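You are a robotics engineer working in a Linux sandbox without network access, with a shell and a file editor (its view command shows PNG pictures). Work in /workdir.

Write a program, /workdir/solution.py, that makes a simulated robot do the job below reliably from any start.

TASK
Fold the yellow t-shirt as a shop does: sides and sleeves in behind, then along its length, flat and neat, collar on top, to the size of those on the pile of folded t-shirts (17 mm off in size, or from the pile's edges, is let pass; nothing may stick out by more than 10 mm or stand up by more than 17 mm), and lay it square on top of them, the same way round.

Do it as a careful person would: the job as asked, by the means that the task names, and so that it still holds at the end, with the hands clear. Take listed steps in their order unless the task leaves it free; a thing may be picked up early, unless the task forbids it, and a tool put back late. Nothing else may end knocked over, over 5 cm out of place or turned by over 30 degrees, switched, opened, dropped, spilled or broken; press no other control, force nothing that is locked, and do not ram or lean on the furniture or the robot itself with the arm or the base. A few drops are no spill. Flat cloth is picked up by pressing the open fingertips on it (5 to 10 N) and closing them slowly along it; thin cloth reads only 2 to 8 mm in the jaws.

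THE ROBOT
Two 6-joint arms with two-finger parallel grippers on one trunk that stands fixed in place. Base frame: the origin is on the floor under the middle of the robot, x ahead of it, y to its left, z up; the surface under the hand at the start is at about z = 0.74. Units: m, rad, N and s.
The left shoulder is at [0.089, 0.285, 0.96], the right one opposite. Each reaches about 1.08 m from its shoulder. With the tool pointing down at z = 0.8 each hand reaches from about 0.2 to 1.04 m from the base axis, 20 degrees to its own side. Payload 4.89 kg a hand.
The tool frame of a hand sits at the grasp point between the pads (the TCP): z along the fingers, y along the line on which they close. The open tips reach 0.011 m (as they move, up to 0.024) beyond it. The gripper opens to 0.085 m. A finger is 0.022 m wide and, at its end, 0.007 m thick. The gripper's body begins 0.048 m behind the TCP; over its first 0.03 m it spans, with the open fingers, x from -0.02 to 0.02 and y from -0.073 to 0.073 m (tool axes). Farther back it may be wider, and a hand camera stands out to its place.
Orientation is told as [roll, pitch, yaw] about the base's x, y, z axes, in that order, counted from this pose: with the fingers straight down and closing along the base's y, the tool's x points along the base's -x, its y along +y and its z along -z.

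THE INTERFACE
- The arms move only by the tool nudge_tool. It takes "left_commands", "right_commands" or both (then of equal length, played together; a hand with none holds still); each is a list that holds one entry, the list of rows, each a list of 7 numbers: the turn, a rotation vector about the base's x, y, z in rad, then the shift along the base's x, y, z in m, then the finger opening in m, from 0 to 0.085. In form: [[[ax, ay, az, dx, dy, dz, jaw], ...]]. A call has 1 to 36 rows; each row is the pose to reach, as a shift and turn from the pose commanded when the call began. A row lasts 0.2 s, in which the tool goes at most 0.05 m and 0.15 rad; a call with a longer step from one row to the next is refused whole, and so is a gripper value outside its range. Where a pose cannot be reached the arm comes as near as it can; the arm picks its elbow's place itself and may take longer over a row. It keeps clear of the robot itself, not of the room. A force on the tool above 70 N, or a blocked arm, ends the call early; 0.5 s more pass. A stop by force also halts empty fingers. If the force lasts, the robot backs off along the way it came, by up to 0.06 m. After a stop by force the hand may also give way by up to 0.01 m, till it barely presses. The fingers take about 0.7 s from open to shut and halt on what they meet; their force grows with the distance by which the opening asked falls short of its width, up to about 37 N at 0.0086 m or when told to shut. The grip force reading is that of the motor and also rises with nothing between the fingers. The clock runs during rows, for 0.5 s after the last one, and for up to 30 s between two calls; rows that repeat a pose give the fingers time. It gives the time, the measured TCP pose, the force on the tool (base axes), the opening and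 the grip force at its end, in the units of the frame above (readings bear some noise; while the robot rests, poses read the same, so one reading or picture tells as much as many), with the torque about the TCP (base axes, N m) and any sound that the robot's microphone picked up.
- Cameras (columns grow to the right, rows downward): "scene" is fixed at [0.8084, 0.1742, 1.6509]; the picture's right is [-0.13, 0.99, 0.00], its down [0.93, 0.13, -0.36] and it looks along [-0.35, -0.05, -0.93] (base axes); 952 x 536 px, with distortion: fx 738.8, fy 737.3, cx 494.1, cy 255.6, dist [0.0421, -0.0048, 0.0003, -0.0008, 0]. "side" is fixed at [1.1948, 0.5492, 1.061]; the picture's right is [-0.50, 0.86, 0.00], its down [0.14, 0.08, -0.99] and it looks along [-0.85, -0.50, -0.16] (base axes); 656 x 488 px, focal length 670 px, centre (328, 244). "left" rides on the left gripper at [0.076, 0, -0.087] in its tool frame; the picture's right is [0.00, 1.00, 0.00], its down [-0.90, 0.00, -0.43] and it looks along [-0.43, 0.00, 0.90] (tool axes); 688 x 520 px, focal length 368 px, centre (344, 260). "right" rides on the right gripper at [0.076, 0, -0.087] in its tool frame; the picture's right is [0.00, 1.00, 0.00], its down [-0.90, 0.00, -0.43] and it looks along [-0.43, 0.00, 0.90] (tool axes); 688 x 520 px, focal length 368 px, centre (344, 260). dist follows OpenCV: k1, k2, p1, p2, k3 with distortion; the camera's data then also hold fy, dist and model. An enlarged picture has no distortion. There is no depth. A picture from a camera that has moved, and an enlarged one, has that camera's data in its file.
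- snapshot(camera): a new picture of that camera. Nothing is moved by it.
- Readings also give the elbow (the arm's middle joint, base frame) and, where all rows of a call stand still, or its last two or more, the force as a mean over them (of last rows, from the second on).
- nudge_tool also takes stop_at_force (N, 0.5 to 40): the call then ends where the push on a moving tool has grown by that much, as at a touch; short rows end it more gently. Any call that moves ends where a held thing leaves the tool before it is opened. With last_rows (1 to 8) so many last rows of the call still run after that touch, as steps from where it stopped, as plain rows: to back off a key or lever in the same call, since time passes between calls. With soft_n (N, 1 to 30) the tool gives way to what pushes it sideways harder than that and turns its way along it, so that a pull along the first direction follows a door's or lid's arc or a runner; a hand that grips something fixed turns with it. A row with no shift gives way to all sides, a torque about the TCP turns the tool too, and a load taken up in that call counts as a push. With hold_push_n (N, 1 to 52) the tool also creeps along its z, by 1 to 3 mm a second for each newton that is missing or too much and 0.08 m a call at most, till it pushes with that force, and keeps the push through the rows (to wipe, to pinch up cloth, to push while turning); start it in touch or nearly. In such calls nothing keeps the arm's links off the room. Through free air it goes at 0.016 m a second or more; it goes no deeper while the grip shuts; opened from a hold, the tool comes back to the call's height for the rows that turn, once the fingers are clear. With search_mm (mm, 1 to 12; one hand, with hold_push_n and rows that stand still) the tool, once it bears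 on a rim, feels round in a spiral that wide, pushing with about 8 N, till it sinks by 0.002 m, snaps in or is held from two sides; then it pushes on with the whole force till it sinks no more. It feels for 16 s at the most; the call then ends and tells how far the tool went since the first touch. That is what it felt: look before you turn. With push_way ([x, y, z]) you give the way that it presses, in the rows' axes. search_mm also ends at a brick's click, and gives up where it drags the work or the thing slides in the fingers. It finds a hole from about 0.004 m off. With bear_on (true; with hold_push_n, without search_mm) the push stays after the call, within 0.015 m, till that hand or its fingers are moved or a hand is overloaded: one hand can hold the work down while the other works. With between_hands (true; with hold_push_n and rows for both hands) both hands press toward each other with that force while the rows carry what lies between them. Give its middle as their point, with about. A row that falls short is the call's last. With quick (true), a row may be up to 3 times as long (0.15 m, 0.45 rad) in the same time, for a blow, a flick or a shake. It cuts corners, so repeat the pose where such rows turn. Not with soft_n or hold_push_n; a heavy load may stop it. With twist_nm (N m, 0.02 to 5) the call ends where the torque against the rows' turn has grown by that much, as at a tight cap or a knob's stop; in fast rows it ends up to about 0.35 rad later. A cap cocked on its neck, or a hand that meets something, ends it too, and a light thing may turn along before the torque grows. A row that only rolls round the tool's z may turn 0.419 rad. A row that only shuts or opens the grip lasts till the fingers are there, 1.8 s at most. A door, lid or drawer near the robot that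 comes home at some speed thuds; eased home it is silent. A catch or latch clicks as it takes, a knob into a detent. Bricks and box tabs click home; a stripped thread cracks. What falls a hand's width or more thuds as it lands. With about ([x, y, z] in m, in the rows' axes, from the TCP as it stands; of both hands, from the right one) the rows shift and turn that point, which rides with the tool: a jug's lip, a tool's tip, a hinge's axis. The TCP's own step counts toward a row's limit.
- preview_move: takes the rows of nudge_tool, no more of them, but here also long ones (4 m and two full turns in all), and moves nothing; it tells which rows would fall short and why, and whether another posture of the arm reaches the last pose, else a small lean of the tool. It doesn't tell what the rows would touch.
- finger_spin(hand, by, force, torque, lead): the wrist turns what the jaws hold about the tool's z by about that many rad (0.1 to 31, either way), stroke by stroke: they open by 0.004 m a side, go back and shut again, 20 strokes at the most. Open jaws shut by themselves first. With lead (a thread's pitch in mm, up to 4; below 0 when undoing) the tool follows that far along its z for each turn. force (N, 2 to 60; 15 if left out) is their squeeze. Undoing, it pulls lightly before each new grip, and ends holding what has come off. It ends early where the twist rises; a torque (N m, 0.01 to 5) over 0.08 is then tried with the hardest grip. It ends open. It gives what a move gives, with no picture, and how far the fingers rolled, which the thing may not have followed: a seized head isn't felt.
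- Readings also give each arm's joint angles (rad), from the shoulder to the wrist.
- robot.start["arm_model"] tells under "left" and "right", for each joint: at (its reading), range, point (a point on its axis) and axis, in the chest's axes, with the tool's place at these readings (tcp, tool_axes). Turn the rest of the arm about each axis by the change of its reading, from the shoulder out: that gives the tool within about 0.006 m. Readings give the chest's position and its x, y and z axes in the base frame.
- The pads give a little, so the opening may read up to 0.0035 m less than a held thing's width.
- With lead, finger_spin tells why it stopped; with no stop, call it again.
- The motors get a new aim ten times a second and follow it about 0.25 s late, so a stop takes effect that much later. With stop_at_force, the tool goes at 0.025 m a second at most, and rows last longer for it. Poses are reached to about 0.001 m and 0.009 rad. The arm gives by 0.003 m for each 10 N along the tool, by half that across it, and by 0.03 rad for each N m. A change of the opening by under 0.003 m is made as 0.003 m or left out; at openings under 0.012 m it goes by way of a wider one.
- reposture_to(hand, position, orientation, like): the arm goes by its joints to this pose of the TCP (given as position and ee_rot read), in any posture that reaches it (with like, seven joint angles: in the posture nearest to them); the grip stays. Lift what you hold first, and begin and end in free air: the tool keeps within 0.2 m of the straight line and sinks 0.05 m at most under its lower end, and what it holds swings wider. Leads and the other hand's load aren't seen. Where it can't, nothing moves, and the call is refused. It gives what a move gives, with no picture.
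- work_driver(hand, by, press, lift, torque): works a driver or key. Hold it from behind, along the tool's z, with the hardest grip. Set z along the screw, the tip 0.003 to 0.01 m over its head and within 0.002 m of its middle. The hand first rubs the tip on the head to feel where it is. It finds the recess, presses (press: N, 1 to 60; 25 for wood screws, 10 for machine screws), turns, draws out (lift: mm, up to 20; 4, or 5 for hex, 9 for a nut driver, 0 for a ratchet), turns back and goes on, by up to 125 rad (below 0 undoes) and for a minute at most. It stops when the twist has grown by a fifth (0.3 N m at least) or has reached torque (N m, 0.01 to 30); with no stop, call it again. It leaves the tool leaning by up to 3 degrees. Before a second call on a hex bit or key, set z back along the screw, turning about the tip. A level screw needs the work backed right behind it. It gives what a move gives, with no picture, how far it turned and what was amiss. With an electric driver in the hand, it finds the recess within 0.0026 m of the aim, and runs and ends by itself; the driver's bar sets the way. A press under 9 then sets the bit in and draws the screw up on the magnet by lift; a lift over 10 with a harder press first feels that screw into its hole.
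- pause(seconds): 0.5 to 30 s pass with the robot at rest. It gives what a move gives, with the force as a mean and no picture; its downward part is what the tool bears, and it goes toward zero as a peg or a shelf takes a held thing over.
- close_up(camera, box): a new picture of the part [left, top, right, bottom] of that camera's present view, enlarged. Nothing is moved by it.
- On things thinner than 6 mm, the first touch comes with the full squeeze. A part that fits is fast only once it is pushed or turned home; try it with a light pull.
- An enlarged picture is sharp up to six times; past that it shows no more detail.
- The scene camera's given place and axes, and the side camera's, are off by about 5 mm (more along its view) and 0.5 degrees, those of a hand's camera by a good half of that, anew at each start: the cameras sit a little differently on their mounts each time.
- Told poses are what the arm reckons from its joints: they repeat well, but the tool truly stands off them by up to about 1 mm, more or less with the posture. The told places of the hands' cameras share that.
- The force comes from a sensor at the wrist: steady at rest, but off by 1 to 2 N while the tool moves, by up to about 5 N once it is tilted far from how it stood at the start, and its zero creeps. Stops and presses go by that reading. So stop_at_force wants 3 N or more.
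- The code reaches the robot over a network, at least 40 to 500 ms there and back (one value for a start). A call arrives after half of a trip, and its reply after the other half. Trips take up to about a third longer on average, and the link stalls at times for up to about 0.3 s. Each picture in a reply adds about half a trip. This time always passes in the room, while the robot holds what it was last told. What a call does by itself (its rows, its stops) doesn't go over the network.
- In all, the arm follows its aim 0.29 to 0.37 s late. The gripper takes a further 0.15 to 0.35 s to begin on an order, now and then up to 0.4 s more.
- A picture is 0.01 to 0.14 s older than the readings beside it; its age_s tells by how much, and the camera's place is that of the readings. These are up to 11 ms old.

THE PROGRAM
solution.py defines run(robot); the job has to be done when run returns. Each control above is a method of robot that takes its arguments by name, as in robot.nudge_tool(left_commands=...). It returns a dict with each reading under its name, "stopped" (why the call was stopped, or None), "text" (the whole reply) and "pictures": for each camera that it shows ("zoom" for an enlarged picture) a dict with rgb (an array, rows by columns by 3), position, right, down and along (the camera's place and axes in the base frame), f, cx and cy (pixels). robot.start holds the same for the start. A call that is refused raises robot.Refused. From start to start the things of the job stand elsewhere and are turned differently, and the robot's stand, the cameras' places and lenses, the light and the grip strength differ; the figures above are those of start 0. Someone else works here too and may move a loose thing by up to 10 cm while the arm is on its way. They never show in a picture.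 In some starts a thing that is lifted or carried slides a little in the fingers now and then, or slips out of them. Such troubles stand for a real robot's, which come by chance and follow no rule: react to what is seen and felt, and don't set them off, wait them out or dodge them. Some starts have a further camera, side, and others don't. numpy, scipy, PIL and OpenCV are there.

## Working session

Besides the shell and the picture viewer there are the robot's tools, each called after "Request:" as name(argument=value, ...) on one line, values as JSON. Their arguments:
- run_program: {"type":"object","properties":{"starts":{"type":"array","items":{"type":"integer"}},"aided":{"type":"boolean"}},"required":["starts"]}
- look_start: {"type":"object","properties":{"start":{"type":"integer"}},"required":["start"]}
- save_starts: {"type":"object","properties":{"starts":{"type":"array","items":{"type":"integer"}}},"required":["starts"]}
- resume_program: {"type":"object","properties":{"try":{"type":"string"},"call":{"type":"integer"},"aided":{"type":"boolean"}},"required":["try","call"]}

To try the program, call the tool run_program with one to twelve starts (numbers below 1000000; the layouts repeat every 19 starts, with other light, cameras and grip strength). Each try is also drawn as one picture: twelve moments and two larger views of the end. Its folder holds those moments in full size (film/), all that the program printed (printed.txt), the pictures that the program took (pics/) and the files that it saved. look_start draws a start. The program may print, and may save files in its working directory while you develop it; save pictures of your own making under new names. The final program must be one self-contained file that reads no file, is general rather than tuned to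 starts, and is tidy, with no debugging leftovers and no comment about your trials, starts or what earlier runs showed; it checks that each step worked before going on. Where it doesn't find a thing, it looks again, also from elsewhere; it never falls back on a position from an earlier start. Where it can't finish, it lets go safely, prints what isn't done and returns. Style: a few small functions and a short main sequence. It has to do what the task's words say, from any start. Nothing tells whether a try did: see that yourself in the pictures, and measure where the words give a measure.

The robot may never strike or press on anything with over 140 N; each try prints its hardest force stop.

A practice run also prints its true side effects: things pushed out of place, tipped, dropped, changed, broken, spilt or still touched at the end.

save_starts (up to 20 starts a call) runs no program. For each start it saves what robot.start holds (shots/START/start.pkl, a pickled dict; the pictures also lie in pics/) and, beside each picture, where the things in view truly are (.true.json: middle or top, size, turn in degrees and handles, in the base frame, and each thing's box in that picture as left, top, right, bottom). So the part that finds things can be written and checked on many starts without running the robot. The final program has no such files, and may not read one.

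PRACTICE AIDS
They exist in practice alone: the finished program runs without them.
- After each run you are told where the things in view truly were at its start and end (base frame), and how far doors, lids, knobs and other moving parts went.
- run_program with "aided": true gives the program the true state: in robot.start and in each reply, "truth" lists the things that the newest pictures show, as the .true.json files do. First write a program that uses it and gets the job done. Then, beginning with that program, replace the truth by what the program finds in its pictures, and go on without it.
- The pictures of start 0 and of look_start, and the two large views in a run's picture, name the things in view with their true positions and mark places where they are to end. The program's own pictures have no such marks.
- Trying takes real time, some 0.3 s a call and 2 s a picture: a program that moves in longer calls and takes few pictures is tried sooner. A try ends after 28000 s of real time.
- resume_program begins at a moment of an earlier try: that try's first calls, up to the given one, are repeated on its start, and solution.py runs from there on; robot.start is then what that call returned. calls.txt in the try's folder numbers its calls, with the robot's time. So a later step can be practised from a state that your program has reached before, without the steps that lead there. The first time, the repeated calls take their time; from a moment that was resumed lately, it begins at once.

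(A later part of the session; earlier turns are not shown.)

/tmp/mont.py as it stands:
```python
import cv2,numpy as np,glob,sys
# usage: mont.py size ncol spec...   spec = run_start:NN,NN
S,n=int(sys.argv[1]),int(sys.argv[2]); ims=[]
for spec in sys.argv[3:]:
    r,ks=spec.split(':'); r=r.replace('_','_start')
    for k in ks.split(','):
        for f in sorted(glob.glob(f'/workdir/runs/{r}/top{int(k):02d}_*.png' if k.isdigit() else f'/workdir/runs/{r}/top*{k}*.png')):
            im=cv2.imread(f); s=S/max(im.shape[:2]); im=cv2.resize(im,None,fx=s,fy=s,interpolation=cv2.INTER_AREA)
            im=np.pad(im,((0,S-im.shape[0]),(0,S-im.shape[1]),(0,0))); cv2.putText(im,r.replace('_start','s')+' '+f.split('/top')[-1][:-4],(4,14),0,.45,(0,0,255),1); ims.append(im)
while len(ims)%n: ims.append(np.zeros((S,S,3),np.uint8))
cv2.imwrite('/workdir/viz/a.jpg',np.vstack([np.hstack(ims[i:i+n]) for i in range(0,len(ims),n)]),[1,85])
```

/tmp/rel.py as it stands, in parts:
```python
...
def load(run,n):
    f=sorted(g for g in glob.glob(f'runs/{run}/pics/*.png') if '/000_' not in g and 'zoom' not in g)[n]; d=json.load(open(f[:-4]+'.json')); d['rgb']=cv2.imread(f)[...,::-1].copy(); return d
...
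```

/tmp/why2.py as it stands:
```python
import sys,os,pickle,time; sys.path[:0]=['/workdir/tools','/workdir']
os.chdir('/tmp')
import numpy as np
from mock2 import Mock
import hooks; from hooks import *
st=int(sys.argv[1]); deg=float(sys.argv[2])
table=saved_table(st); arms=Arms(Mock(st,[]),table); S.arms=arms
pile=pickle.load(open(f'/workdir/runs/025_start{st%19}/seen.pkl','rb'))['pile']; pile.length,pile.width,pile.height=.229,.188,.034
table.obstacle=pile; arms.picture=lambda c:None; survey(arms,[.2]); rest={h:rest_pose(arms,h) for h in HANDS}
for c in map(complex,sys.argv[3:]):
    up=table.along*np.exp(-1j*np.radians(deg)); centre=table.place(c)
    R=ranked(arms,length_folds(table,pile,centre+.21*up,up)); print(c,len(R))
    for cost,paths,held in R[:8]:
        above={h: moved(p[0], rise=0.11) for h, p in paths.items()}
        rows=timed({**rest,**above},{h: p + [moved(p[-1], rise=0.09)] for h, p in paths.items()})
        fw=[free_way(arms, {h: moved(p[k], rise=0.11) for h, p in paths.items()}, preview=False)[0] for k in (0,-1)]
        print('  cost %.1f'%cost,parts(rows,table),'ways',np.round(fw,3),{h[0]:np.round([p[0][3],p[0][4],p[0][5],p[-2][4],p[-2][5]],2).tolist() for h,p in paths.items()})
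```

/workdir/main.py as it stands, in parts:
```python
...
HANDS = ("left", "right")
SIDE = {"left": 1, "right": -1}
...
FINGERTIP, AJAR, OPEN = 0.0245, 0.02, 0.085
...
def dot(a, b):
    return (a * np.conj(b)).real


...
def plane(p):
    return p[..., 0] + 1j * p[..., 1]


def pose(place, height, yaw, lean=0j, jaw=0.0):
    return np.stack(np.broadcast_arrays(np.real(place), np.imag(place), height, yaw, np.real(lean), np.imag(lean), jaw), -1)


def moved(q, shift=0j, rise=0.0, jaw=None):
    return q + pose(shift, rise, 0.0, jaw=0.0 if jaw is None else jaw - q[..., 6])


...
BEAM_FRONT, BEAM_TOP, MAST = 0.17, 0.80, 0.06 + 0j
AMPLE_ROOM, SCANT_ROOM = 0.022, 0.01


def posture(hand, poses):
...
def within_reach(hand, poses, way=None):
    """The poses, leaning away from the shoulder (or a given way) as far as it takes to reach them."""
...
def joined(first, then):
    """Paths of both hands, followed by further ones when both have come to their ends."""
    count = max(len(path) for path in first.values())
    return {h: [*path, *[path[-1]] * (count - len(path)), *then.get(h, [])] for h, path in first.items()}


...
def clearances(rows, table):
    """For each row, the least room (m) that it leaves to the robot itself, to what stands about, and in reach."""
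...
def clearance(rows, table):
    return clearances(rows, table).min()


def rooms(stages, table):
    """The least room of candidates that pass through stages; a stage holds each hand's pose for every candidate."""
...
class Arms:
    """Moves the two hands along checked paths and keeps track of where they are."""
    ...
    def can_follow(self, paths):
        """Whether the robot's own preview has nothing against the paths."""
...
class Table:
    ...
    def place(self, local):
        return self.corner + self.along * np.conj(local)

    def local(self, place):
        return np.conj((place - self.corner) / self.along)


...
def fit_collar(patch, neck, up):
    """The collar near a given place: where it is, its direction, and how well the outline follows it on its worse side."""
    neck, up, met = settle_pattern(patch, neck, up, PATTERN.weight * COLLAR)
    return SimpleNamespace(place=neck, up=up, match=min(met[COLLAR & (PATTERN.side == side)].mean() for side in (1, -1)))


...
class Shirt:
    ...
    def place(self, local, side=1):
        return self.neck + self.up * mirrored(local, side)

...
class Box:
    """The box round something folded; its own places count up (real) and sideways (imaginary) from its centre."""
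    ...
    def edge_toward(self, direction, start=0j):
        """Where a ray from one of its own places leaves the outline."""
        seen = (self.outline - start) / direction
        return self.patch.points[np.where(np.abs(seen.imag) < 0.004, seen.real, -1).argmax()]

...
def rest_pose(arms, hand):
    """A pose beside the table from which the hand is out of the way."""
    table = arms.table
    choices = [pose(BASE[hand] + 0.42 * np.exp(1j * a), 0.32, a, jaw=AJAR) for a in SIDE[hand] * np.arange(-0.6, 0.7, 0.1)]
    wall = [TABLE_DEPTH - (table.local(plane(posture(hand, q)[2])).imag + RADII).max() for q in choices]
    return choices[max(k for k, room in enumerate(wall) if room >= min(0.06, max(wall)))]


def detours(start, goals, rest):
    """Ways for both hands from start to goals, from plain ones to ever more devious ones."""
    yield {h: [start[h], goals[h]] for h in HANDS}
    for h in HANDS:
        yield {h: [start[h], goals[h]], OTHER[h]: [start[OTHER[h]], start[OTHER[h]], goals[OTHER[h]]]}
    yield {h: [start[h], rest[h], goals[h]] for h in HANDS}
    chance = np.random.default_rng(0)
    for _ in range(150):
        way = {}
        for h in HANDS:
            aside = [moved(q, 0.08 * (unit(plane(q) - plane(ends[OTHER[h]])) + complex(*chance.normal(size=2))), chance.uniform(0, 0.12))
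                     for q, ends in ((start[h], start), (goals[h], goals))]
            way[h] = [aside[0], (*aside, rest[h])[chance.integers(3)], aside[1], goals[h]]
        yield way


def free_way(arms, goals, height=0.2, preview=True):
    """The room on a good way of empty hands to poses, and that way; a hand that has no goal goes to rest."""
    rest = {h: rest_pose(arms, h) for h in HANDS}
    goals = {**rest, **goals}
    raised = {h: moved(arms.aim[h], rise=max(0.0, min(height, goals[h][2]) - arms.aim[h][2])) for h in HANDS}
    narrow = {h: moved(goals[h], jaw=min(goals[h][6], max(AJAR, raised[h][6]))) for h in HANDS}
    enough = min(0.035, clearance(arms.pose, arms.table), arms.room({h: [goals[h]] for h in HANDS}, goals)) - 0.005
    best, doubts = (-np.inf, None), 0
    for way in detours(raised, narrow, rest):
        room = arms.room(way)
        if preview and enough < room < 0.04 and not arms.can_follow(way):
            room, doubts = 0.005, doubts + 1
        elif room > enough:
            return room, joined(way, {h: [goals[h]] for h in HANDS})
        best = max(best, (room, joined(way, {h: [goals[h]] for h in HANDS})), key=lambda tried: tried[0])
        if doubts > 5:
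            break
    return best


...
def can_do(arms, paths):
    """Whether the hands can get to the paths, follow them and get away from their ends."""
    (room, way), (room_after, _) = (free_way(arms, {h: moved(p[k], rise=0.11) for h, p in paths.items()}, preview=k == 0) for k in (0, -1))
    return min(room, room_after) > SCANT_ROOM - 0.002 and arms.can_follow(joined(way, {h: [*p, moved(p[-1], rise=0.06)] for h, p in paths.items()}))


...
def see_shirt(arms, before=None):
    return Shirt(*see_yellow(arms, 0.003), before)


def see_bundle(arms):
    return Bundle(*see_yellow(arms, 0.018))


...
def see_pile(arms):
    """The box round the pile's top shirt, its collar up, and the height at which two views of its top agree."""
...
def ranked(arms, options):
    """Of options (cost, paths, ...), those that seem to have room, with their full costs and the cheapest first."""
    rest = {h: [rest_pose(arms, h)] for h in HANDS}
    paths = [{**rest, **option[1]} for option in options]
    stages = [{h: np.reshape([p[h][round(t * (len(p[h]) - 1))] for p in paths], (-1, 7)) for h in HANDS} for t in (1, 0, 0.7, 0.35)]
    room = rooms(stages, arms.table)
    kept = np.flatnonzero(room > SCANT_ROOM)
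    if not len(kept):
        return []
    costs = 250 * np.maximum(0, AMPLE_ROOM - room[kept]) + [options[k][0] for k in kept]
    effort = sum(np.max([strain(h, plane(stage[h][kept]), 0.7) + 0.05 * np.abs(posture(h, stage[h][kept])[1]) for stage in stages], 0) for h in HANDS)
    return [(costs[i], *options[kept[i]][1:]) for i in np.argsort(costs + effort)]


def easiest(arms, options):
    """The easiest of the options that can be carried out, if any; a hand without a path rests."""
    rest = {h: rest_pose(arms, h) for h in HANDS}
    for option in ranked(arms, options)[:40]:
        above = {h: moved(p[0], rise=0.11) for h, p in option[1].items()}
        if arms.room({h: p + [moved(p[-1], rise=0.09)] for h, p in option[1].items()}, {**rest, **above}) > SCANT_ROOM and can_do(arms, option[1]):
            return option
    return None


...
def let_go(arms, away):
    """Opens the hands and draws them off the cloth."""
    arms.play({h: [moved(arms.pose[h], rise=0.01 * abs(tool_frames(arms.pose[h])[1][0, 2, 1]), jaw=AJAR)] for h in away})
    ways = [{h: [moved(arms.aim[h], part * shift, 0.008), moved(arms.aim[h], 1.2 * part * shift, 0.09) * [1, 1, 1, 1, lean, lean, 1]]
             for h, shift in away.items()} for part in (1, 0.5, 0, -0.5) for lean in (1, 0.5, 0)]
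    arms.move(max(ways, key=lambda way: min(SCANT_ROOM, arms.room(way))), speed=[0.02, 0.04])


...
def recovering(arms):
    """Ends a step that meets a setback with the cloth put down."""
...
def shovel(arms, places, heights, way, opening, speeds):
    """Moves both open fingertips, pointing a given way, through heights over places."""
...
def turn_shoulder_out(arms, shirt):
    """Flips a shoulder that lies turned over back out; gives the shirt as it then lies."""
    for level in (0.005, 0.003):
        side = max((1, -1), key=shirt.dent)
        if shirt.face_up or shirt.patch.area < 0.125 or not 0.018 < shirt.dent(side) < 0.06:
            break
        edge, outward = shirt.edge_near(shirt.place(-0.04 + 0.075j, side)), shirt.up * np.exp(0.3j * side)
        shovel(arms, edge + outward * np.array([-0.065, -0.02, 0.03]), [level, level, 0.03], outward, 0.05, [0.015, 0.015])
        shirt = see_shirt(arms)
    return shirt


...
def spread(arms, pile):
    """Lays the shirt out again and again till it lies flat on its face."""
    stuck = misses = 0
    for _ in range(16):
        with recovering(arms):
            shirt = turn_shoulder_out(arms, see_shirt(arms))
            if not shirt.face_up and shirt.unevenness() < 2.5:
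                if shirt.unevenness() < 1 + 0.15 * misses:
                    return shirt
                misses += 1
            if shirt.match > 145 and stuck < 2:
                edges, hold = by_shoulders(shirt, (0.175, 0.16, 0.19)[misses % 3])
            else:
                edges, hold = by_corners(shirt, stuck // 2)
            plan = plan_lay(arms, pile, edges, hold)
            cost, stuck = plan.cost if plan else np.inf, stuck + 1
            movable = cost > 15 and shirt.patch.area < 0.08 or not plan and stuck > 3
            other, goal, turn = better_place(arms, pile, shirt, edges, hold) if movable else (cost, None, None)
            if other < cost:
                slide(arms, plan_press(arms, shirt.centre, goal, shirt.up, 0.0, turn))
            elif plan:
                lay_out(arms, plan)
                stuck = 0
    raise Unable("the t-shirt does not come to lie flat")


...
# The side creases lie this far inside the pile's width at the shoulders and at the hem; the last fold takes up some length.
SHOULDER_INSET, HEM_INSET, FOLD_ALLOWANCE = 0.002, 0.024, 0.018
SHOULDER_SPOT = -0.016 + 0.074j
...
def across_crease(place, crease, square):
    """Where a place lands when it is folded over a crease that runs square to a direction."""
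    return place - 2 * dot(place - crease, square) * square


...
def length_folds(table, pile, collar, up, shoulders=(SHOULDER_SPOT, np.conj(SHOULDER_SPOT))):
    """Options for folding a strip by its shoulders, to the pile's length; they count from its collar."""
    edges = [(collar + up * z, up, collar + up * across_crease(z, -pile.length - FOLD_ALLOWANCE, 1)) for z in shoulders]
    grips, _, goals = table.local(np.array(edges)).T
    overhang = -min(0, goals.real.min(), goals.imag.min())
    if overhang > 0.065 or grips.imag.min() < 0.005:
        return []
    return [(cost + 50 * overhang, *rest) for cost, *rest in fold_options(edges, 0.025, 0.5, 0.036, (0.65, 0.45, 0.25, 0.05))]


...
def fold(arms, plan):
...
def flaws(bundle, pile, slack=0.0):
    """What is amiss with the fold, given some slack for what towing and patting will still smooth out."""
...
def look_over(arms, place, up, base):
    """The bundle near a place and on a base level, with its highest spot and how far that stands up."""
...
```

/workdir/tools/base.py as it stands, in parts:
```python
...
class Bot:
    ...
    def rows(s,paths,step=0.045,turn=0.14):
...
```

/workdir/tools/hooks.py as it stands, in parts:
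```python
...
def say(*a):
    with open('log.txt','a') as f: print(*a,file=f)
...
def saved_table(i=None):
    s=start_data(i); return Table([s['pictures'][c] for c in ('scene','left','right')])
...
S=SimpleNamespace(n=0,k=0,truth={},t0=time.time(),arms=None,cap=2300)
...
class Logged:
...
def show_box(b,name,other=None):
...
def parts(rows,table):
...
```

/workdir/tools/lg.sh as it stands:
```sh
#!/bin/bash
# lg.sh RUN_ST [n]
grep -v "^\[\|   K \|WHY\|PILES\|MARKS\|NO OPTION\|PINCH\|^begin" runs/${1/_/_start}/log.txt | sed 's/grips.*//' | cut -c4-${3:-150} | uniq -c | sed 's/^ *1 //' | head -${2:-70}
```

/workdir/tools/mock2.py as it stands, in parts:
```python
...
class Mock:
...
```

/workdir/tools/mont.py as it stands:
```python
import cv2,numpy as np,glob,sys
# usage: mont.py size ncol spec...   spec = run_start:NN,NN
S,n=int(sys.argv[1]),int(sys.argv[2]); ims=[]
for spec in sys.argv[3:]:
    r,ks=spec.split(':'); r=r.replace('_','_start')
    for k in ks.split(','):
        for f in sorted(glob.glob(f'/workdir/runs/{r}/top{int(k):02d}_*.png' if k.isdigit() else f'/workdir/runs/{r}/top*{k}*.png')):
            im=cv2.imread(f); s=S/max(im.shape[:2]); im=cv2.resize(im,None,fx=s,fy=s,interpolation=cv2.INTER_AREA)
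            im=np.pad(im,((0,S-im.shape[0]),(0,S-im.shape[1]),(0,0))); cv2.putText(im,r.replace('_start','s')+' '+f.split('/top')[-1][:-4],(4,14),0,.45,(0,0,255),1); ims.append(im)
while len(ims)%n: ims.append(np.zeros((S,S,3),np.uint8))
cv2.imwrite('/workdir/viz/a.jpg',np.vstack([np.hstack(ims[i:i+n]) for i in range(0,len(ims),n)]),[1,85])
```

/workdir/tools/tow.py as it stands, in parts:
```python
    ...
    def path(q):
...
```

```bash
cd /workdir; python3 - <<'E'
s=open('main.py').read()
def rep(a,b):
    global s
    assert s.count(a)==1,(s.count(a),a)
    s=s.replace(a,b)
rep('''    yield {h: [start[h], rest[h], goals[h]] for h in HANDS}
''','''    yield {h: [start[h], rest[h], goals[h]] for h in HANDS}
    yield {h: [moved(start[h], 0.12 + 0j), moved(goals[h], 0.06 + 0j), goals[h]] for h in HANDS}
''')
rep('''def free_way(arms, goals, height=0.2, preview=True):
    """The room on a good way of empty hands to poses, and that way; a hand that has no goal goes to rest."""
    rest = {h: rest_pose(arms, h) for h in HANDS}
    goals = {**rest, **goals}
    raised = {h: moved(arms.aim[h], rise=max(0.0, min(height, goals[h][2]) - arms.aim[h][2])) for h in HANDS}
    narrow = {h: moved(goals[h], jaw=min(goals[h][6], max(AJAR, raised[h][6]))) for h in HANDS}
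    enough = min(0.035, clearance(arms.pose, arms.table), arms.room({h: [goals[h]] for h in HANDS}, goals)) - 0.005
    best, doubts = (-np.inf, None), 0
    for way in detours(raised, narrow, rest):
        room = arms.room(way)
        if preview and enough < room < 0.04 and not arms.can_follow(way):
''','''def free_way(arms, goals, height=0.2, supposed=None):
    """The room on a good way of empty hands to poses, from where they are or are supposed to be, and that way.

    A hand that has no goal goes to rest.
    """
    rest = {h: rest_pose(arms, h) for h in HANDS}
    start, goals = {**rest, **supposed} if supposed else arms.aim, {**rest, **goals}
    raised = {h: moved(start[h], rise=max(0.0, min(height, goals[h][2]) - start[h][2])) for h in HANDS}
    narrow = {h: moved(goals[h], jaw=min(goals[h][6], max(AJAR, raised[h][6]))) for h in HANDS}
    enough = min(0.035, *(arms.room({h: [ends[h]] for h in HANDS}, ends) for ends in (start, goals))) - 0.005
    best, doubts = (-np.inf, None), 0
    for way in detours(raised, narrow, rest):
        room = arms.room(way, start)
        if not supposed and enough < room < 0.04 and not arms.can_follow(way):
''')
rep('''    (room, way), (room_after, _) = (free_way(arms, {h: moved(p[k], rise=0.11) for h, p in paths.items()}, preview=k == 0) for k in (0, -1))
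    return min(room, room_after) > SCANT_ROOM - 0.002 and arms.can_follow(joined(way, {h: [*p, moved(p[-1], rise=0.06)] for h, p in paths.items()}))
''','''    ends = {h: moved(p[-1], rise=CLEAR) for h, p in paths.items()}
    room, way = free_way(arms, {h: moved(p[0], rise=0.11) for h, p in paths.items()})
    return (min(room, free_way(arms, {}, supposed=ends)[0]) > SCANT_ROOM - 0.003
            and arms.can_follow(joined(way, {h: [*p, ends[h]] for h, p in paths.items()})))
''')
rep("AMPLE_ROOM, SCANT_ROOM = 0.022, 0.01\n","AMPLE_ROOM, SCANT_ROOM = 0.022, 0.01\nCLEAR = 0.04  # a hand that has risen this far is clear of the cloth\n")
rep('''    room = rooms(stages, arms.table)
    kept''','''    room = rooms([*stages, {h: moved(stages[0][h], rise=CLEAR) for h in HANDS}], arms.table)
    kept''')
rep("p + [moved(p[-1], rise=0.09)] for h, p in option[1].items()}","p + [moved(p[-1], rise=CLEAR)] for h, p in option[1].items()}")
rep('''moved(arms.aim[h], 1.2 * part * shift, 0.09) * [1, 1, 1, 1, lean, lean, 1]]
             for h, shift in away.items()} for part in (1, 0.5, 0, -0.5) for lean in (1, 0.5, 0)]''','''moved(arms.aim[h], part * shift, rise) * [1, 1, 1, 1, lean, lean, 1]]
             for h, shift in away.items()} for part, lean, rise in product((1, 0.5, 0, -0.5), (1, 0.5, 0), (0.09, CLEAR + 0.008))]''')
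rep('''        shovel(arms, edge + outward * np.array([-0.065, -0.02, 0.03]), [level, level, 0.03], outward, 0.05, [0.015, 0.015])
        shirt = see_shirt(arms)
''','''        with recovering(arms):
            shovel(arms, edge + outward * np.array([-0.065, -0.02, 0.03]), [level, level, 0.03], outward, 0.05, [0.015, 0.015])
        shirt = see_shirt(arms)
''')
rep("cost > 15 and shirt.patch.area < 0.08 or","cost > 15 and shirt.patch.area < 0.05 or")
rep("0.002, 0.024, 0.018","0.002, 0.024, 0.024")
open('main.py','w').write(s)
s=open('/tmp/why2.py').read()
s=s[:s.index('    for cost,paths')]+'''    t=time.time(); o=easiest(arms,length_folds(table,pile,centre+.21*up,up)); print('   ranked %.1f'%(R[0][0] if R else 99),'easiest',o and round(o[0],1),'%.1fs'%(time.time()-t))
'''
open('/tmp/why3.py','w').write(s)
E
python3 /tmp/why3.py 5 6 0.327+0.198j 0.3+0.192j 0.31+0.17j 0.34+0.2j 0.32+0.22j 0.33+0.15j 2>&1 | cut -c1-260; grep -n "NO OPTION" -A2 runs/049_start84/log.txt | head -3 | cut -c1-250
```

```text
(0.327+0.198j) 16
   ranked 6.9 easiest 6.9 0.2s
(0.3+0.192j) 0
   ranked 99.0 easiest None 0.1s
(0.31+0.17j) 0
   ranked 99.0 easiest None 0.1s
(0.34+0.2j) 0
   ranked 99.0 easiest None 0.1s
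(0.32+0.22j) 0
   ranked 99.0 easiest None 0.1s
(0.33+0.15j) 22
   ranked 6.0 easiest 6.0 0.2s
64:   NO OPTION of 6
65-   WHY ['right'] ({'left': {'span': 0.472, 'roll': 0.32, 'wall': 1.138, 'table': 0.05}, 'right': {'span': 0.479, 'roll': 3.12, 'wall': 0.26, 'table': 0.05}}, 0.482, [2, 26, 26])
66-   WHY ['right'] ({'left': {'span': 0.472, 'roll': 0.32, 'wall': 1.138, 'table': 0.05}, 'right': {'span': 0.448, 'roll': 3.12, 'wall': 0.275, 'table': 0.028}}, 0.482, [2, 26, 26])
```

```bash
cd /workdir; cat /tmp/feasL.py | head -30; time python3 /tmp/feasL.py 5 -10 0 10 20 2>&1 | cut -c1-200
```

```text
import sys,os,pickle,time; sys.path[:0]=['/workdir/tools','/workdir']
import numpy as np
from mock2 import Mock
import main; from main import *
st=int(sys.argv[1])
s=pickle.load(open(f'/workdir/shots/{st%19}/start.pkl','rb'))
table=Table([s['pictures'][c] for c in ('scene','left','right')])
arms=Arms(Mock(st,[]),table)
pile=pickle.load(open(f'/workdir/runs/025_start{st%19}/seen.pkl','rb'))['pile']; pile.length,pile.width,pile.height=.229,.188,.042
table.obstacle=pile
print(st,'pile',np.round(table.local(pile.centre),3),'bases',np.round(table.local(np.array(list(BASE.values()))),2)); t=time.time(); n=0
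us=np.arange(.23,.40,.03); degs=[float(a) for a in sys.argv[2:]]
print('    ',*[' '.join('%4.2f'%u for u in us)+' |%3d'%d for d in degs])
for v in np.arange(.09,.28,.03):
    row=[]
    for deg in degs:
        up=table.along*np.exp(-1j*np.radians(deg))
        for u in us:
            c=folding_cost(arms,pile,table.place(u+1j*v)+.21*up,up); row.append('%4.1f'%c if c<14 else '  - '); n+=1
        row.append('|   ')
    print('%.2f'%v,*row,flush=True)
print((time.time()-t)/n)
5 pile (0.69+0.185j) bases [-0.17-0.63j -0.17+0.21j]
     0.23 0.26 0.29 0.32 0.35 0.38 |-10 0.23 0.26 0.29 0.32 0.35 0.38 |  0 0.23 0.26 0.29 0.32 0.35 0.38 | 10 0.23 0.26 0.29 0.32 0.35 0.38 | 20
0.09   -    -    -    -    -    -  |      -    -    -   7.1   -    -  |      -    -    -    -    -    -  |      -    -    -    -    -    -  |   
0.12   -    -    -   7.7   -    -  |      -    -    -    -    -    -  |      -    -    -    -    -    -  |      -    -    -    -    -    -  |   
0.15   -    -    -    -    -    -  |      -    -    -    -    -    -  |      -    -    -    -    -    -  |      -    -    -    -    -    -  |   
0.18   -    -    -    -    -    -  |      -    -   9.4  6.8  5.3   -  |      -    -    -    -    -    -  |      -    -    -    -    -    -  |   
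0.21   -    -    -    -    -    -  |      -    -    -    -    -    -  |      -    -    -    -    -    -  |      -    -    -    -    -    -  |   
0.24   -    -    -    -    -    -  |      -    -    -    -    -    -  |      -    -    -    -    -    -  |      -    -    -    -    -    -  |   
0.27   -    -    -    -    -    -  |      -    -    -    -    -    -  |      -    -    -    -    -    -  |      -    -    -    -    -    -  |   
0.11424901088078816
real	0m19.813s
user	0m19.716s
sys	0m0.161s
```

```bash
cd /workdir; cat > /tmp/endfree.py <<'E'
import sys,os,pickle,time; sys.path[:0]=['/workdir/tools','/workdir']
os.chdir('/tmp')
import numpy as np
from mock2 import Mock
import hooks; from hooks import *
st=int(sys.argv[1]); deg=float(sys.argv[2])
table=saved_table(st); arms=Arms(Mock(st,[]),table); S.arms=arms
pile=pickle.load(open(f'/workdir/runs/025_start{st%19}/seen.pkl','rb'))['pile']; pile.length,pile.width,pile.height=.229,.188,.034
table.obstacle=pile; rng=np.random.default_rng(0)
for c in map(complex,sys.argv[3:]):
    up=table.along*np.exp(-1j*np.radians(deg)); collar=table.place(c)+.21*up
    for name,lx in (('x>=0',0.),('x>=.3',.3)):
        N=20000; rows={}
        for h in HANDS:
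            p=collar+up*across_crease(SHOULDER_SPOT.real+1j*SIDE[h]*.074,-.253,1)+.02*up
            lean=up*(rng.uniform(lx,.65,N)+1j*rng.uniform(-.8,.8,N)); yaw=np.angle(up)+rng.choice([-1,1],N)*np.pi/2+rng.uniform(-.25,.25,N)
            rows[h]=pose(p+0*lean,.03,yaw,lean,0.)
        r=np.minimum(clearances({h:within_reach(h,rows[h]) for h in HANDS},table),clearances({h:within_reach(h,moved(rows[h],-.035*up,.05)) for h in HANDS},table))
        k=np.argsort(-r)[:1]
        for i in k: print(c,name,'room %.3f'%r[i],'n>.012',(r>.012).sum(),{h[0]:within_reach(h,rows[h][i])[0][3:6].round(2).tolist() for h in HANDS},parts({h:within_reach(h,np.array([rows[h][i],moved(rows[h][i],-.035*up,.05)])) for h in HANDS},table))
    # the grip
    best=[]
    for cost,paths,held in length_folds(table,pile,collar,up):
        if table.local(held['left'][0]).imag<table.local(held['right'][0]).imag: best.append((clearance({h:paths[h][0] for h in HANDS},table),paths))
    if best:
        b=max(best,key=lambda x:x[0]); print('     grip room %.3f'%b[0],{h[0]:b[1][h][0][3:6].round(2).tolist() for h in HANDS},parts({h:b[1][h][:1] for h in HANDS},table))
    else: print('     no grip')
E
python3 /tmp/endfree.py 5 3 0.33+0.12j 0.33+0.16j 0.33+0.2j 0.33+0.24j 0.29+0.16j  0.29+0.2j 0.29+0.24j 2>&1 | cut -c1-260
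```

```text
(0.33+0.12j) x>=0 room 0.015 n>.012 3 {'l': [-1.55, 0.02, -0.8], 'r': [1.43, 0.02, -0.63]} arms 0.015@0.0
(0.33+0.12j) x>=.3 room -0.018 n>.012 0 {'l': [-1.57, 0.47, -0.78], 'r': [1.28, 0.29, -0.75]} l.beam -0.017@0.5 r.near -0.016@0.5 r.shoulder -0.018@0.5 arms -0.013@0.0
     grip room 0.016 {'l': [-1.62, -0.07, -0.41], 'r': [1.52, -0.05, 0.0]} r.pile 0.016@0.0
(0.33+0.16j) x>=0 room 0.003 n>.012 0 {'l': [-1.85, 0.52, -0.46], 'r': [1.3, 0.04, 0.7]} l.beam 0.005@0.5 r.shoulder 0.003@0.5 arms 0.009@0.5
(0.33+0.16j) x>=.3 room -0.049 n>.012 0 {'l': [1.57, 0.43, -0.07], 'r': [-1.52, 0.64, 0.77]} r.near -0.044@0.0 r.beam 0.013@0.0 r.shoulder -0.049@0.5 r.axis 0.014@0.5
     grip room 0.027 {'l': [-1.62, -0.08, -0.61], 'r': [-1.62, -0.02, 0.65]} 
(0.33+0.2j) x>=0 room 0.021 n>.012 2 {'l': [-1.45, 0.25, -0.74], 'r': [1.32, 0.06, 0.73]} arms 0.021@0.5
(0.33+0.2j) x>=.3 room -0.024 n>.012 0 {'l': [-1.61, 0.31, -0.43], 'r': [1.32, 0.34, 0.75]} r.roll -0.024@0.5 r.shoulder -0.020@0.5 arms 0.014@0.5
     grip room 0.041 {'l': [1.77, 0.08, -0.65], 'r': [-1.62, -0.04, 0.25]} 
(0.33+0.24j) x>=0 room 0.017 n>.012 2 {'l': [1.74, -0.0, -0.76], 'r': [1.76, 0.28, 0.74]} r.roll 0.017@0.0 r.shoulder 0.021@0.5 arms 0.018@0.5
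(0.33+0.24j) x>=.3 room 0.006 n>.012 0 {'l': [-1.67, 0.32, -0.8], 'r': [1.64, 0.44, 0.77]} l.beam 0.007@0.0 r.shoulder 0.006@0.5
     no grip
(0.29+0.16j) x>=0 room -0.014 n>.012 0 {'l': [1.35, 0.25, -0.75], 'r': [1.51, -0.02, -0.77]} l.beam -0.009@0.5 r.near -0.010@0.5 r.shoulder -0.009@0.0 arms -0.014@0.0
(0.29+0.16j) x>=.3 room -0.054 n>.012 0 {'l': [-1.62, 0.5, -0.52], 'r': [-1.38, 0.54, 0.77]} l.beam -0.019@0.5 r.near -0.045@0.0 r.beam -0.019@0.0 r.shoulder -0.054@0.5 r.axis 0.016@0.5
     grip room 0.046 {'l': [-1.62, -0.07, -0.39], 'r': [-1.62, -0.03, 0.45]} 
(0.29+0.2j) x>=0 room -0.004 n>.012 0 {'l': [1.36, 0.01, -0.6], 'r': [1.3, 0.05, 0.78]} r.shoulder 0.002@0.5 arms -0.004@0.5
(0.29+0.2j) x>=.3 room -0.038 n>.012 0 {'l': [-1.76, 0.35, 0.19], 'r': [-1.4, 0.66, 0.76]} l.beam 0.015@0.0 r.near -0.014@0.0 r.beam -0.026@0.0 r.shoulder -0.038@0.5 arms 0.002@0.0
     grip room 0.048 {'l': [1.52, -0.08, -0.58], 'r': [1.52, -0.04, 0.25]} 
(0.29+0.24j) x>=0 room 0.009 n>.012 0 {'l': [-1.85, 0.13, -0.8], 'r': [1.7, 0.22, 0.78]} l.beam 0.022@0.0 r.roll 0.016@0.0 r.beam 0.009@0.0 r.shoulder 0.014@0.5
(0.29+0.24j) x>=.3 room -0.002 n>.012 0 {'l': [-1.8, 0.55, -0.37], 'r': [1.64, 0.35, 0.78]} l.beam -0.002@0.0 r.beam -0.002@0.0 r.shoulder -0.000@0.5 arms -0.001@0.5
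     grip room 0.040 {'l': [1.77, 0.08, -0.66], 'r': [1.52, -0.05, 0.0]} 
```

```bash
cd /workdir; (python3 /tmp/feasL.py 8 -10 0 10 > /tmp/a8.txt; python3 /tmp/feasL.py 18 -10 0 10 > /tmp/a18.txt;  python3 /tmp/feasL.py 7 -10 0 10 > /tmp/a7.txt) & python3 /tmp/feasL.py 9 -10 0 10; python3 /tmp/feasL.py 5 -45 -30 -20; wait; cat /tmp/a8.txt /tmp/a18.txt /tmp/a7.txt
```

```text
9 pile (0.698+0.201j) bases [-0.17-0.67j -0.17+0.17j]
     0.23 0.26 0.29 0.32 0.35 0.38 |-10 0.23 0.26 0.29 0.32 0.35 0.38 |  0 0.23 0.26 0.29 0.32 0.35 0.38 | 10
0.09   -    -    -    -    -    -  |      -    -    -   5.8  3.7   -  |      -    -    -    -    -    -  |   
0.12   -    -    -    -    -    -  |      -    -   8.0  5.4  4.4   -  |      -    -    -    -    -    -  |   
0.15   -    -    -    -    -    -  |      -    -    -   5.9  7.7   -  |      -    -    -    -    -    -  |   
0.18   -    -    -    -   7.7   -  |      -    -    -    -    -    -  |      -    -    -    -    -    -  |   
0.21   -    -    -    -    -    -  |      -    -    -    -    -    -  |      -    -    -    -    -    -  |   
0.24   -    -    -    -    -    -  |      -    -    -    -    -    -  |      -    -    -    -    -    -  |   
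0.27   -    -    -    -    -    -  |      -    -    -    -    -    -  |      -    -    -    -    -    -  |   
0.12551681768326534
5 pile (0.69+0.185j) bases [-0.17-0.63j -0.17+0.21j]
     0.23 0.26 0.29 0.32 0.35 0.38 |-45 0.23 0.26 0.29 0.32 0.35 0.38 |-30 0.23 0.26 0.29 0.32 0.35 0.38 |-20
0.09   -    -    -    -    -    -  |      -    -    -    -    -    -  |      -    -    -    -    -    -  |   
0.12   -    -    -    -    -    -  |      -    -    -    -    -    -  |      -    -    -    -    -    -  |   
0.15   -    -    -    -    -    -  |      -    -    -    -    -    -  |      -    -    -    -    -    -  |   
0.18   -    -    -    -    -    -  |      -    -    -    -    -    -  |      -    -    -    -    -    -  |   
0.21   -    -    -    -    -    -  |      -    -    -    -    -    -  |      -    -    -    -    -    -  |   
0.24   -    -    -    -    -    -  |      -    -    -    -    -    -  |      -    -    -    -    -    -  |   
0.27   -    -    -    -    -    -  |      -    -    -    -    -    -  |      -    -    -    -    -    -  |   
0.09518056824093774
8 pile (0.692+0.276j) bases [-0.23-0.67j -0.23+0.17j]
     0.23 0.26 0.29 0.32 0.35 0.38 |-10 0.23 0.26 0.29 0.32 0.35 0.38 |  0 0.23 0.26 0.29 0.32 0.35 0.38 | 10
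0.09   -    -    -    -    -    -  |      -   7.1  4.5  3.2  3.8   -  |      -    -    -    -    -    -  |   
0.12   -    -   5.4  3.7  1.4   -  |      -   7.7  3.7  3.8   -    -  |      -    -   6.6   -    -    -  |   
0.15   -    -   5.4  3.0  3.5   -  |      -   8.9  5.0   -    -    -  |      -    -    -    -    -    -  |   
0.18   -    -    -    -    -    -  |      -    -    -    -    -    -  |      -    -    -    -    -    -  |   
0.21   -    -    -    -    -    -  |      -    -    -    -    -    -  |      -    -    -    -    -    -  |   
0.24   -    -    -    -    -    -  |      -    -    -    -    -    -  |      -    -    -    -    -    -  |   
0.27   -    -    -    -    -    -  |      -    -    -    -    -    -  |      -    -    -    -    -    -  |   
0.12755363517337376
18 pile (0.634+0.282j) bases [-0.23-0.67j -0.23+0.17j]
     0.23 0.26 0.29 0.32 0.35 0.38 |-10 0.23 0.26 0.29 0.32 0.35 0.38 |  0 0.23 0.26 0.29 0.32 0.35 0.38 | 10
0.09   -    -    -    -    -    -  |      -   7.1  4.5   -    -    -  |      -    -    -    -    -    -  |   
0.12   -    -   7.2   -    -    -  |      -   7.7  4.8   -    -    -  |      -    -   6.6   -    -    -  |   
0.15   -    -    -    -    -    -  |      -   8.9  5.7   -    -    -  |      -    -    -    -    -    -  |   
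0.18   -    -    -    -    -    -  |      -    -    -    -    -    -  |      -    -    -    -    -    -  |   
0.21   -    -    -    -    -    -  |      -    -    -    -    -    -  |      -    -    -    -    -    -  |   
0.24   -    -    -    -    -    -  |      -    -    -    -    -    -  |      -    -    -    -    -    -  |   
0.27   -    -    -    -    -    -  |      -    -    -    -    -    -  |      -    -    -    -    -    -  |   
0.1265449088717264
7 pile (0.686+0.294j) bases [-0.17-0.47j -0.17+0.37j]
     0.23 0.26 0.29 0.32 0.35 0.38 |-10 0.23 0.26 0.29 0.32 0.35 0.38 |  0 0.23 0.26 0.29 0.32 0.35 0.38 | 10
0.09   -    -    -    -    -    -  |      -   7.9  4.6  3.8  2.2  2.5 |      -   7.8  4.8  3.0   -    -  |   
0.12   -    -    -   4.6  4.5  3.6 |      -    -   5.9  5.0   -    -  |      -   7.6  3.9  2.3  5.1   -  |   
0.15   -    -   7.4  6.4   -    -  |      -    -    -   5.1   -    -  |      -    -   4.4  3.0  4.4   -  |   
0.18   -    -   6.3   -    -    -  |      -    -    -    -    -    -  |      -    -    -   3.0  2.7   -  |   
0.21   -    -   6.7  6.2   -    -  |      -    -    -    -   6.7   -  |      -    -    -    -   2.4   -  |   
0.24   -    -   6.8  5.6   -    -  |      -    -    -   6.5  4.8   -  |      -    -    -    -   4.0  6.4 |   
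0.27   -    -  10.1  6.3   -    -  |      -    -    -   5.9  3.8   -  |      -    -    -    -    -    -  |   
0.14594310238247826
```

```bash
cd /workdir; sed 's/table.obstacle=pile/table.obstacle=None/; s/us=np.arange(.23,.40,.03)/us=np.arange(.32,.48,.03)/' /tmp/feasL.py > /tmp/feasM.py; (python3 /tmp/feasM.py 8 -10 0 10 > /tmp/a8.txt) & python3 /tmp/feasM.py 9 -10 0 10; python3 /tmp/feasM.py 5 -10 0 10; wait; cat /tmp/a8.txt
```

```text
9 pile (0.698+0.201j) bases [-0.17-0.67j -0.17+0.17j]
     0.32 0.35 0.38 0.41 0.44 0.47 |-10 0.32 0.35 0.38 0.41 0.44 0.47 |  0 0.32 0.35 0.38 0.41 0.44 0.47 | 10
0.09   -    -    -    -    -    -  |     5.8  2.9  3.2  3.8   -    -  |      -    -    -    -    -    -  |   
0.12   -   4.0  2.2  2.2  3.4   -  |     5.4  4.2  3.7   -    -    -  |      -    -    -    -    -    -  |   
0.15   -   4.6  3.0  5.9   -    -  |     5.9  7.7   -    -    -    -  |      -    -    -    -    -    -  |   
0.18   -   7.7   -    -    -    -  |      -    -    -    -    -    -  |      -    -    -    -    -    -  |   
0.21   -    -    -    -    -    -  |      -    -    -    -    -    -  |      -    -    -    -    -    -  |   
0.24   -    -    -    -    -    -  |      -    -    -    -    -    -  |      -    -    -    -    -    -  |   
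0.27   -    -    -    -    -    -  |      -    -    -    -    -    -  |      -    -    -    -    -    -  |   
0.12958526232885936
5 pile (0.69+0.185j) bases [-0.17-0.63j -0.17+0.21j]
     0.32 0.35 0.38 0.41 0.44 0.47 |-10 0.32 0.35 0.38 0.41 0.44 0.47 |  0 0.32 0.35 0.38 0.41 0.44 0.47 | 10
0.09   -    -    -    -    -    -  |     7.1  4.5  2.8  3.2  2.4   -  |      -    -   4.8  5.6   -    -  |   
0.12  6.8  5.2  3.4  2.1  1.6  1.4 |     6.1  4.4  3.2  3.0  4.2   -  |      -    -   4.1   -    -    -  |   
0.15   -   5.7  3.1  1.6  1.4   -  |     6.4  3.7  3.2  3.7   -    -  |      -    -    -    -    -    -  |   
0.18   -   4.9  3.0  3.0  3.9   -  |     6.8  5.0  3.7   -    -    -  |      -    -    -    -    -    -  |   
0.21   -    -   3.0   -    -    -  |      -    -    -    -    -    -  |      -    -    -    -    -    -  |   
0.24   -    -    -    -    -    -  |      -    -    -    -    -    -  |      -    -    -    -    -    -  |   
0.27   -    -    -    -    -    -  |      -    -    -    -    -    -  |      -    -    -    -    -    -  |   
0.13449890462179032
8 pile (0.692+0.276j) bases [-0.23-0.67j -0.23+0.17j]
     0.32 0.35 0.38 0.41 0.44 0.47 |-10 0.32 0.35 0.38 0.41 0.44 0.47 |  0 0.32 0.35 0.38 0.41 0.44 0.47 | 10
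0.09   -    -    -    -    -    -  |     3.2  3.8   -    -    -    -  |      -    -    -    -    -    -  |   
0.12  3.7  1.4  2.7   -    -    -  |     3.8   -    -    -    -    -  |      -    -    -    -    -    -  |   
0.15  3.0  3.0   -    -    -    -  |      -    -    -    -    -    -  |      -    -    -    -    -    -  |   
0.18   -    -    -    -    -    -  |      -    -    -    -    -    -  |      -    -    -    -    -    -  |   
0.21   -    -    -    -    -    -  |      -    -    -    -    -    -  |      -    -    -    -    -    -  |   
0.24   -    -    -    -    -    -  |      -    -    -    -    -    -  |      -    -    -    -    -    -  |   
0.27   -    -    -    -    -    -  |      -    -    -    -    -    -  |      -    -    -    -    -    -  |   
0.1279272787154667
```

```bash
cd /workdir; cp main.py /tmp/main_try.py; sed -i 's/(0.65, 0.45, 0.25, 0.05))\]/(0.65, 0.4, 0.15, -0.1, -0.35))]/' /tmp/main_try.py; sed 's/import main; from main import \*/sys.path.insert(0,"\/tmp"); from main_try import */' /tmp/feasL.py > /tmp/feasN.py; (python3 /tmp/feasN.py 18 -10 0 10 > /tmp/a8.txt) & python3 /tmp/feasN.py 9 -10 0 10; python3 /tmp/feasN.py 5 -10 0 10; wait; cat /tmp/a8.txt; grep -n "FOLD\|BOX strip\|PINCH" runs/045_start62/log.txt | head -12 | cut -c1-150; grep -n -A6 "fold<fold_or_move\|fold<fold_length" runs/045_start62/log.txt | grep "^[0-9]*.\[" | head -8 | cut -c1-200
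```

```text
9 pile (0.698+0.201j) bases [-0.17-0.67j -0.17+0.17j]
     0.23 0.26 0.29 0.32 0.35 0.38 |-10 0.23 0.26 0.29 0.32 0.35 0.38 |  0 0.23 0.26 0.29 0.32 0.35 0.38 | 10
0.09   -    -    -    -    -    -  |      -   9.3  6.6  5.0  4.7   -  |      -   7.6  6.6  6.2  6.6   -  |   
0.12   -    -   9.8  6.5   -    -  |      -  10.3  7.3  5.0  4.6   -  |      -   7.6  6.1  5.7   -    -  |   
0.15   -    -   9.8  5.9   -    -  |      -  12.1  8.0  5.0  6.0   -  |      -   9.4  8.0   -    -    -  |   
0.18   -    -   9.5  6.5  6.0   -  |      -    -   7.3  8.0   -    -  |      -    -    -    -    -    -  |   
0.21   -    -   9.2  7.0  8.3   -  |      -    -    -    -    -    -  |      -    -    -    -    -    -  |   
0.24   -    -   9.7   -    -    -  |      -    -    -    -    -    -  |      -    -    -    -    -    -  |   
0.27   -    -    -    -    -    -  |      -    -    -    -    -    -  |      -    -    -    -    -    -  |   
0.1554285723065573
5 pile (0.69+0.185j) bases [-0.17-0.63j -0.17+0.21j]
     0.23 0.26 0.29 0.32 0.35 0.38 |-10 0.23 0.26 0.29 0.32 0.35 0.38 |  0 0.23 0.26 0.29 0.32 0.35 0.38 | 10
0.09   -    -    -    -    -    -  |      -   8.6  6.6  5.2  6.9   -  |      -   8.4  7.8  5.6   -    -  |   
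0.12   -  11.9  8.5  6.6   -    -  |      -   8.6  6.6  5.6   -    -  |      -   8.3  6.1  5.4  8.0   -  |   
0.15   -    -   9.8  8.4   -    -  |      -  10.3  7.6   -    -    -  |      -   8.9  5.0  5.1  5.6   -  |   
0.18   -    -   9.6   -    -    -  |      -  11.5  8.0  6.6  5.7   -  |      -   8.8  6.0  5.6   -    -  |   
0.21   -    -    -   7.1   -    -  |      -    -   9.0  7.0  7.2   -  |      -  11.4  9.1   -    -    -  |   
0.24   -    -    -   8.2  4.6  7.0 |      -    -    -   8.4   -    -  |      -    -    -    -    -    -  |   
0.27   -    -  10.3  8.0   -    -  |      -    -    -    -    -    -  |      -    -    -    -    -    -  |   
0.16460585594177246
18 pile (0.634+0.282j) bases [-0.23-0.67j -0.23+0.17j]
     0.23 0.26 0.29 0.32 0.35 0.38 |-10 0.23 0.26 0.29 0.32 0.35 0.38 |  0 0.23 0.26 0.29 0.32 0.35 0.38 | 10
0.09   -    -    -    -    -    -  |     9.5  6.6  3.9   -    -    -  |     8.9  7.5  6.3   -    -    -  |   
0.12 12.9  8.3  7.4   -    -    -  |    10.3  7.0  4.7   -    -    -  |     8.4  6.4  5.1   -    -    -  |   
0.15 11.8  8.4   -    -    -    -  |    10.5  6.6  6.0   -    -    -  |     8.9  7.5   -    -    -    -  |   
0.18   -   9.1   -    -    -    -  |    11.1  9.0   -    -    -    -  |    12.2   -    -    -    -    -  |   
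0.21 13.8  9.4   -    -    -    -  |      -    -    -    -    -    -  |      -    -    -    -    -    -  |   
0.24   -  12.2   -    -    -    -  |      -    -    -    -    -    -  |      -    -    -    -    -    -  |   
0.27   -    -    -    -    -    -  |      -    -    -    -    -    -  |      -    -    -    -    -    -  |   
0.15295977441091385
24:   PINCH {'left': ((0.44+0.15j), 'lean 0.44'), 'right': ((0.306+0.33j), 'lean 0.05')}
41:   PINCH {'left': ((0.214+0.271j), 'lean 0.32'), 'right': ((0.489+0.473j), 'lean 0.05')}
57:   FOLD cost 5.0 {'r': 0.06, 'l': -0.05}
58:   PINCH {'right': ((0.425+0.064j), 'lean 0.05'), 'left': ((0.17+0.08j), 'lean 0.05')}
73:   FOLD cost 0.0 {'r': 0.07}
74:   PINCH {'right': ((0.375+0.463j), 'lean 0.05')}
88:   FOLD cost 0.0 {'r': 0.57}
89:   PINCH {'right': ((0.178+0.394j), 'lean 0.05')}
103:   BOX strip 0.424 x 0.161 extent [-0.219 -0.102  0.086] top 0.786 local (0.33+0.253j)
119:   FOLD cost 8.2 {'l': -0.35, 'r': -0.35}
120:   PINCH {'left': ((0.394+0.071j), 'lean 0.44'), 'right': ((0.464+0.207j), 'lean 0.05')}
189:   FOLD cost 8.0 {'l': -0.35, 'r': -0.35}
122:[76 t=192.2 w=1106] pinch<fold<fold_or_move | l [0.6374, -0.273, 0.7659] F[1.6, -0.3, 6.7] j0.0456 | r [0.7086, -0.4182, 0.7641] F[-0.7, 0.4, 6.4] j0.0459 
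123:[77 t=194.3 w=1121] pinch<fold<fold_or_move | l [0.6165, -0.2774, 0.7682] F[2.2, 0.7, 6.0] j0.0007 | r [0.6876, -0.423, 0.7678] F[1.6, 0.6, 8.3] j0.0048 
125-[78 t=196.8 w=1138] let_go<put_down<recovering | l [0.6156, -0.278, 0.7678] F[2.1, 0.3, 5.1] j0.0197 | r [0.687, -0.4234, 0.7674] F[1.4, -1.3, 6.2] j0.0197 
126-[79 t=198.3 w=1145] let_go<put_down<recovering | l [0.6153, -0.2776, 0.8558] F[0.7, -0.4, 0.6] j0.0197 | r [0.6859, -0.4235, 0.8548] F[0.4, -0.2, 0.0] j0.0197 
127-[80 t=203.9 w=1149] travel<survey<see_yellow | l [0.4073, 0.6569, 1.0842] F[-0.5, -0.6, 0.7] j0.0853 | r [0.4705, -0.4898, 1.1631] F[0.1, -1.3, 0.2] j0.0853 
128-[81] snapshot {'camera': 'right'} survey<see_yellow<see_bundle
192:[111 t=320.0 w=1738] pinch<fold<fold_or_move | l [0.6705, -0.2481, 0.766] F[0.4, -0.8, 4.5] j0.0445 | r [0.7451, -0.3863, 0.7653] F[0.1, -0.2, 5.9] j0.0456 
193:[112 t=322.1 w=1774] pinch<fold<fold_or_move | l [0.6495, -0.2545, 0.7691] F[2.5, 0.4, 6.6] j0.0051 | r [0.7248, -0.3933, 0.7688] F[1.7, -0.2, 8.5] j0.0044 
```

```bash
cd /workdir; grep -n -B6 "BOX strip" runs/049_start81/log.txt | head -7 | cut -c1-120; sed -n 66,72p runs/049_start81/calls.txt | tr '\n' ';'; python3 - <<'E'
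s=open('main.py').read()
s=s.replace("(0.65, 0.45, 0.25, 0.05))]","(0.65, 0.4, 0.15, -0.1, -0.35))]")
open('main.py','w').write(s)
E
cat > tools/t_len.py <<'E'
from hooks import *
import hooks
def test(robot,want,st=5):
    r=Logged(robot); table=saved_table(st); arms=Arms(r,table); pile=see_pile(arms); table.obstacle=pile
    b=see_bundle(arms); strip=Box(b.patch,table.along)
    collar = fit_collar(strip.patch, strip.place(strip.length / 2), strip.up).place
    shoulders = [(strip.edge_toward(1, 1j * side * SHOULDER_SPOT.imag) - collar) / strip.up for side in (1, -1)]
    opts=length_folds(table, pile, collar, strip.up, shoulders)
    lean=lambda o,h:dot(plane(o[1][h][-2][4:6]-o[1][h][0][4:6]),strip.up)
    opts=[(10*sum(abs(lean(o,h)-want[h]) for h in HANDS)+.3*o[0],*o[1:]) for o in opts]
    plan=easiest(arms,opts); say('   leans',{h:np.round(plan[1][h][-2][3:6],2) for h in HANDS})
    fold(arms,plan); b=see_bundle(arms); b=look_over(arms,b.centre,b.up,0.); show_box(b,'bundle'); say('   FLAWS',flaws(b,pile,.006))
E
cat > solution.py <<'E'
import sys; sys.path.insert(0,'/workdir/tools')
from t_len import *
def run(robot): test(robot,dict(left=.4,right=-.35))
E
```

```text
114-[74] snapshot {'camera': 'right'} survey<see_yellow<see_shirt
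115-      K [[0.361, -0.4, 0.752], [0.37, -0.336, 0.755], [0.674, -0.427, 0.746], [0.654, -0.378, 0.76]] n [0.746, -0.41
116-[75 t=193.0 w=652] travel<survey<see_yellow | l [0.4066, 0.6572, 1.0843] F[-0.1, -0.1, 0.4] j0.0196 | r [0.4414, -0.
117-[76] snapshot {'camera': 'right'} survey<see_yellow<see_shirt
118-      K [[0.361, -0.4, 0.752], [0.37, -0.336, 0.755], [0.674, -0.427, 0.746], [0.654, -0.378, 0.76]] n [0.746, -0.41
119-   SHIRT area 0.078 up False score 107 uneven 6.21 collar 0.56 at (0.327+0.186j) dir 10
120:   BOX strip 0.428 x 0.190 out 9 extent [-0.218 -0.101  0.102] top 0.786 local (0.328+0.189j)
66 174.2 s preview_move;67 176.6 s nudge_tool;68 178.6 s nudge_tool;69 180.8 s nudge_tool;70 183.2 s nudge_tool;71 185.1 s nudge_tool;72 187.0 s nudge_tool;
```

Request:
resume_program(try="049_start81", call=75, aided=true)

```text
start 81: the program ran to its end; ended at 246 s after 30 calls; force stops 0; side effects: none; picture: runs/050_start81/film.png
truly, at the start (base frame, m): yellow t-shirt middle [0.642, -0.463, 0.766], its own corners (two of the hem, then the upper outer ends) [[0.634, -0.479, 0.741], [0.695, -0.452, 0.741], [0.733, -0.434, 0.745], [0.562, -0.521, 0.741]], the middle of its top edge [0.757, -0.474, 0.741], 24% lying open
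truly, at the end (base frame, m): yellow t-shirt middle [0.361, -0.381, 0.753], its own corners (two of the hem, then the upper outer ends) [[0.321, -0.428, 0.748], [0.34, -0.338, 0.749], [0.289, -0.389, 0.748], [0.334, -0.463, 0.747]], the middle of its top edge [0.236, -0.37, 0.742], 32% lying open
```

```bash
cd /workdir; head -1 runs/050_start81/log.txt; tools/lg.sh 050_81; python3 tools/mont.py 500 3 050_81:lined,relief,bundle
```

```text
begin Sat Dec 26 17:58:43 2026
TABLE (0.226-0.206j) 0.0 support 10.9
leans {'left': array([-1.41,  0.2 , -0.66]), 'right': array([-1.66, -0.4 ,  0.04])}
BOX bundle 0.246 x 0.192 out 10 extent [-0.125 -0.099  0.105] top 0.780 local (0.119+0.175j)
FLAWS ["is not of the pile's size"]
```

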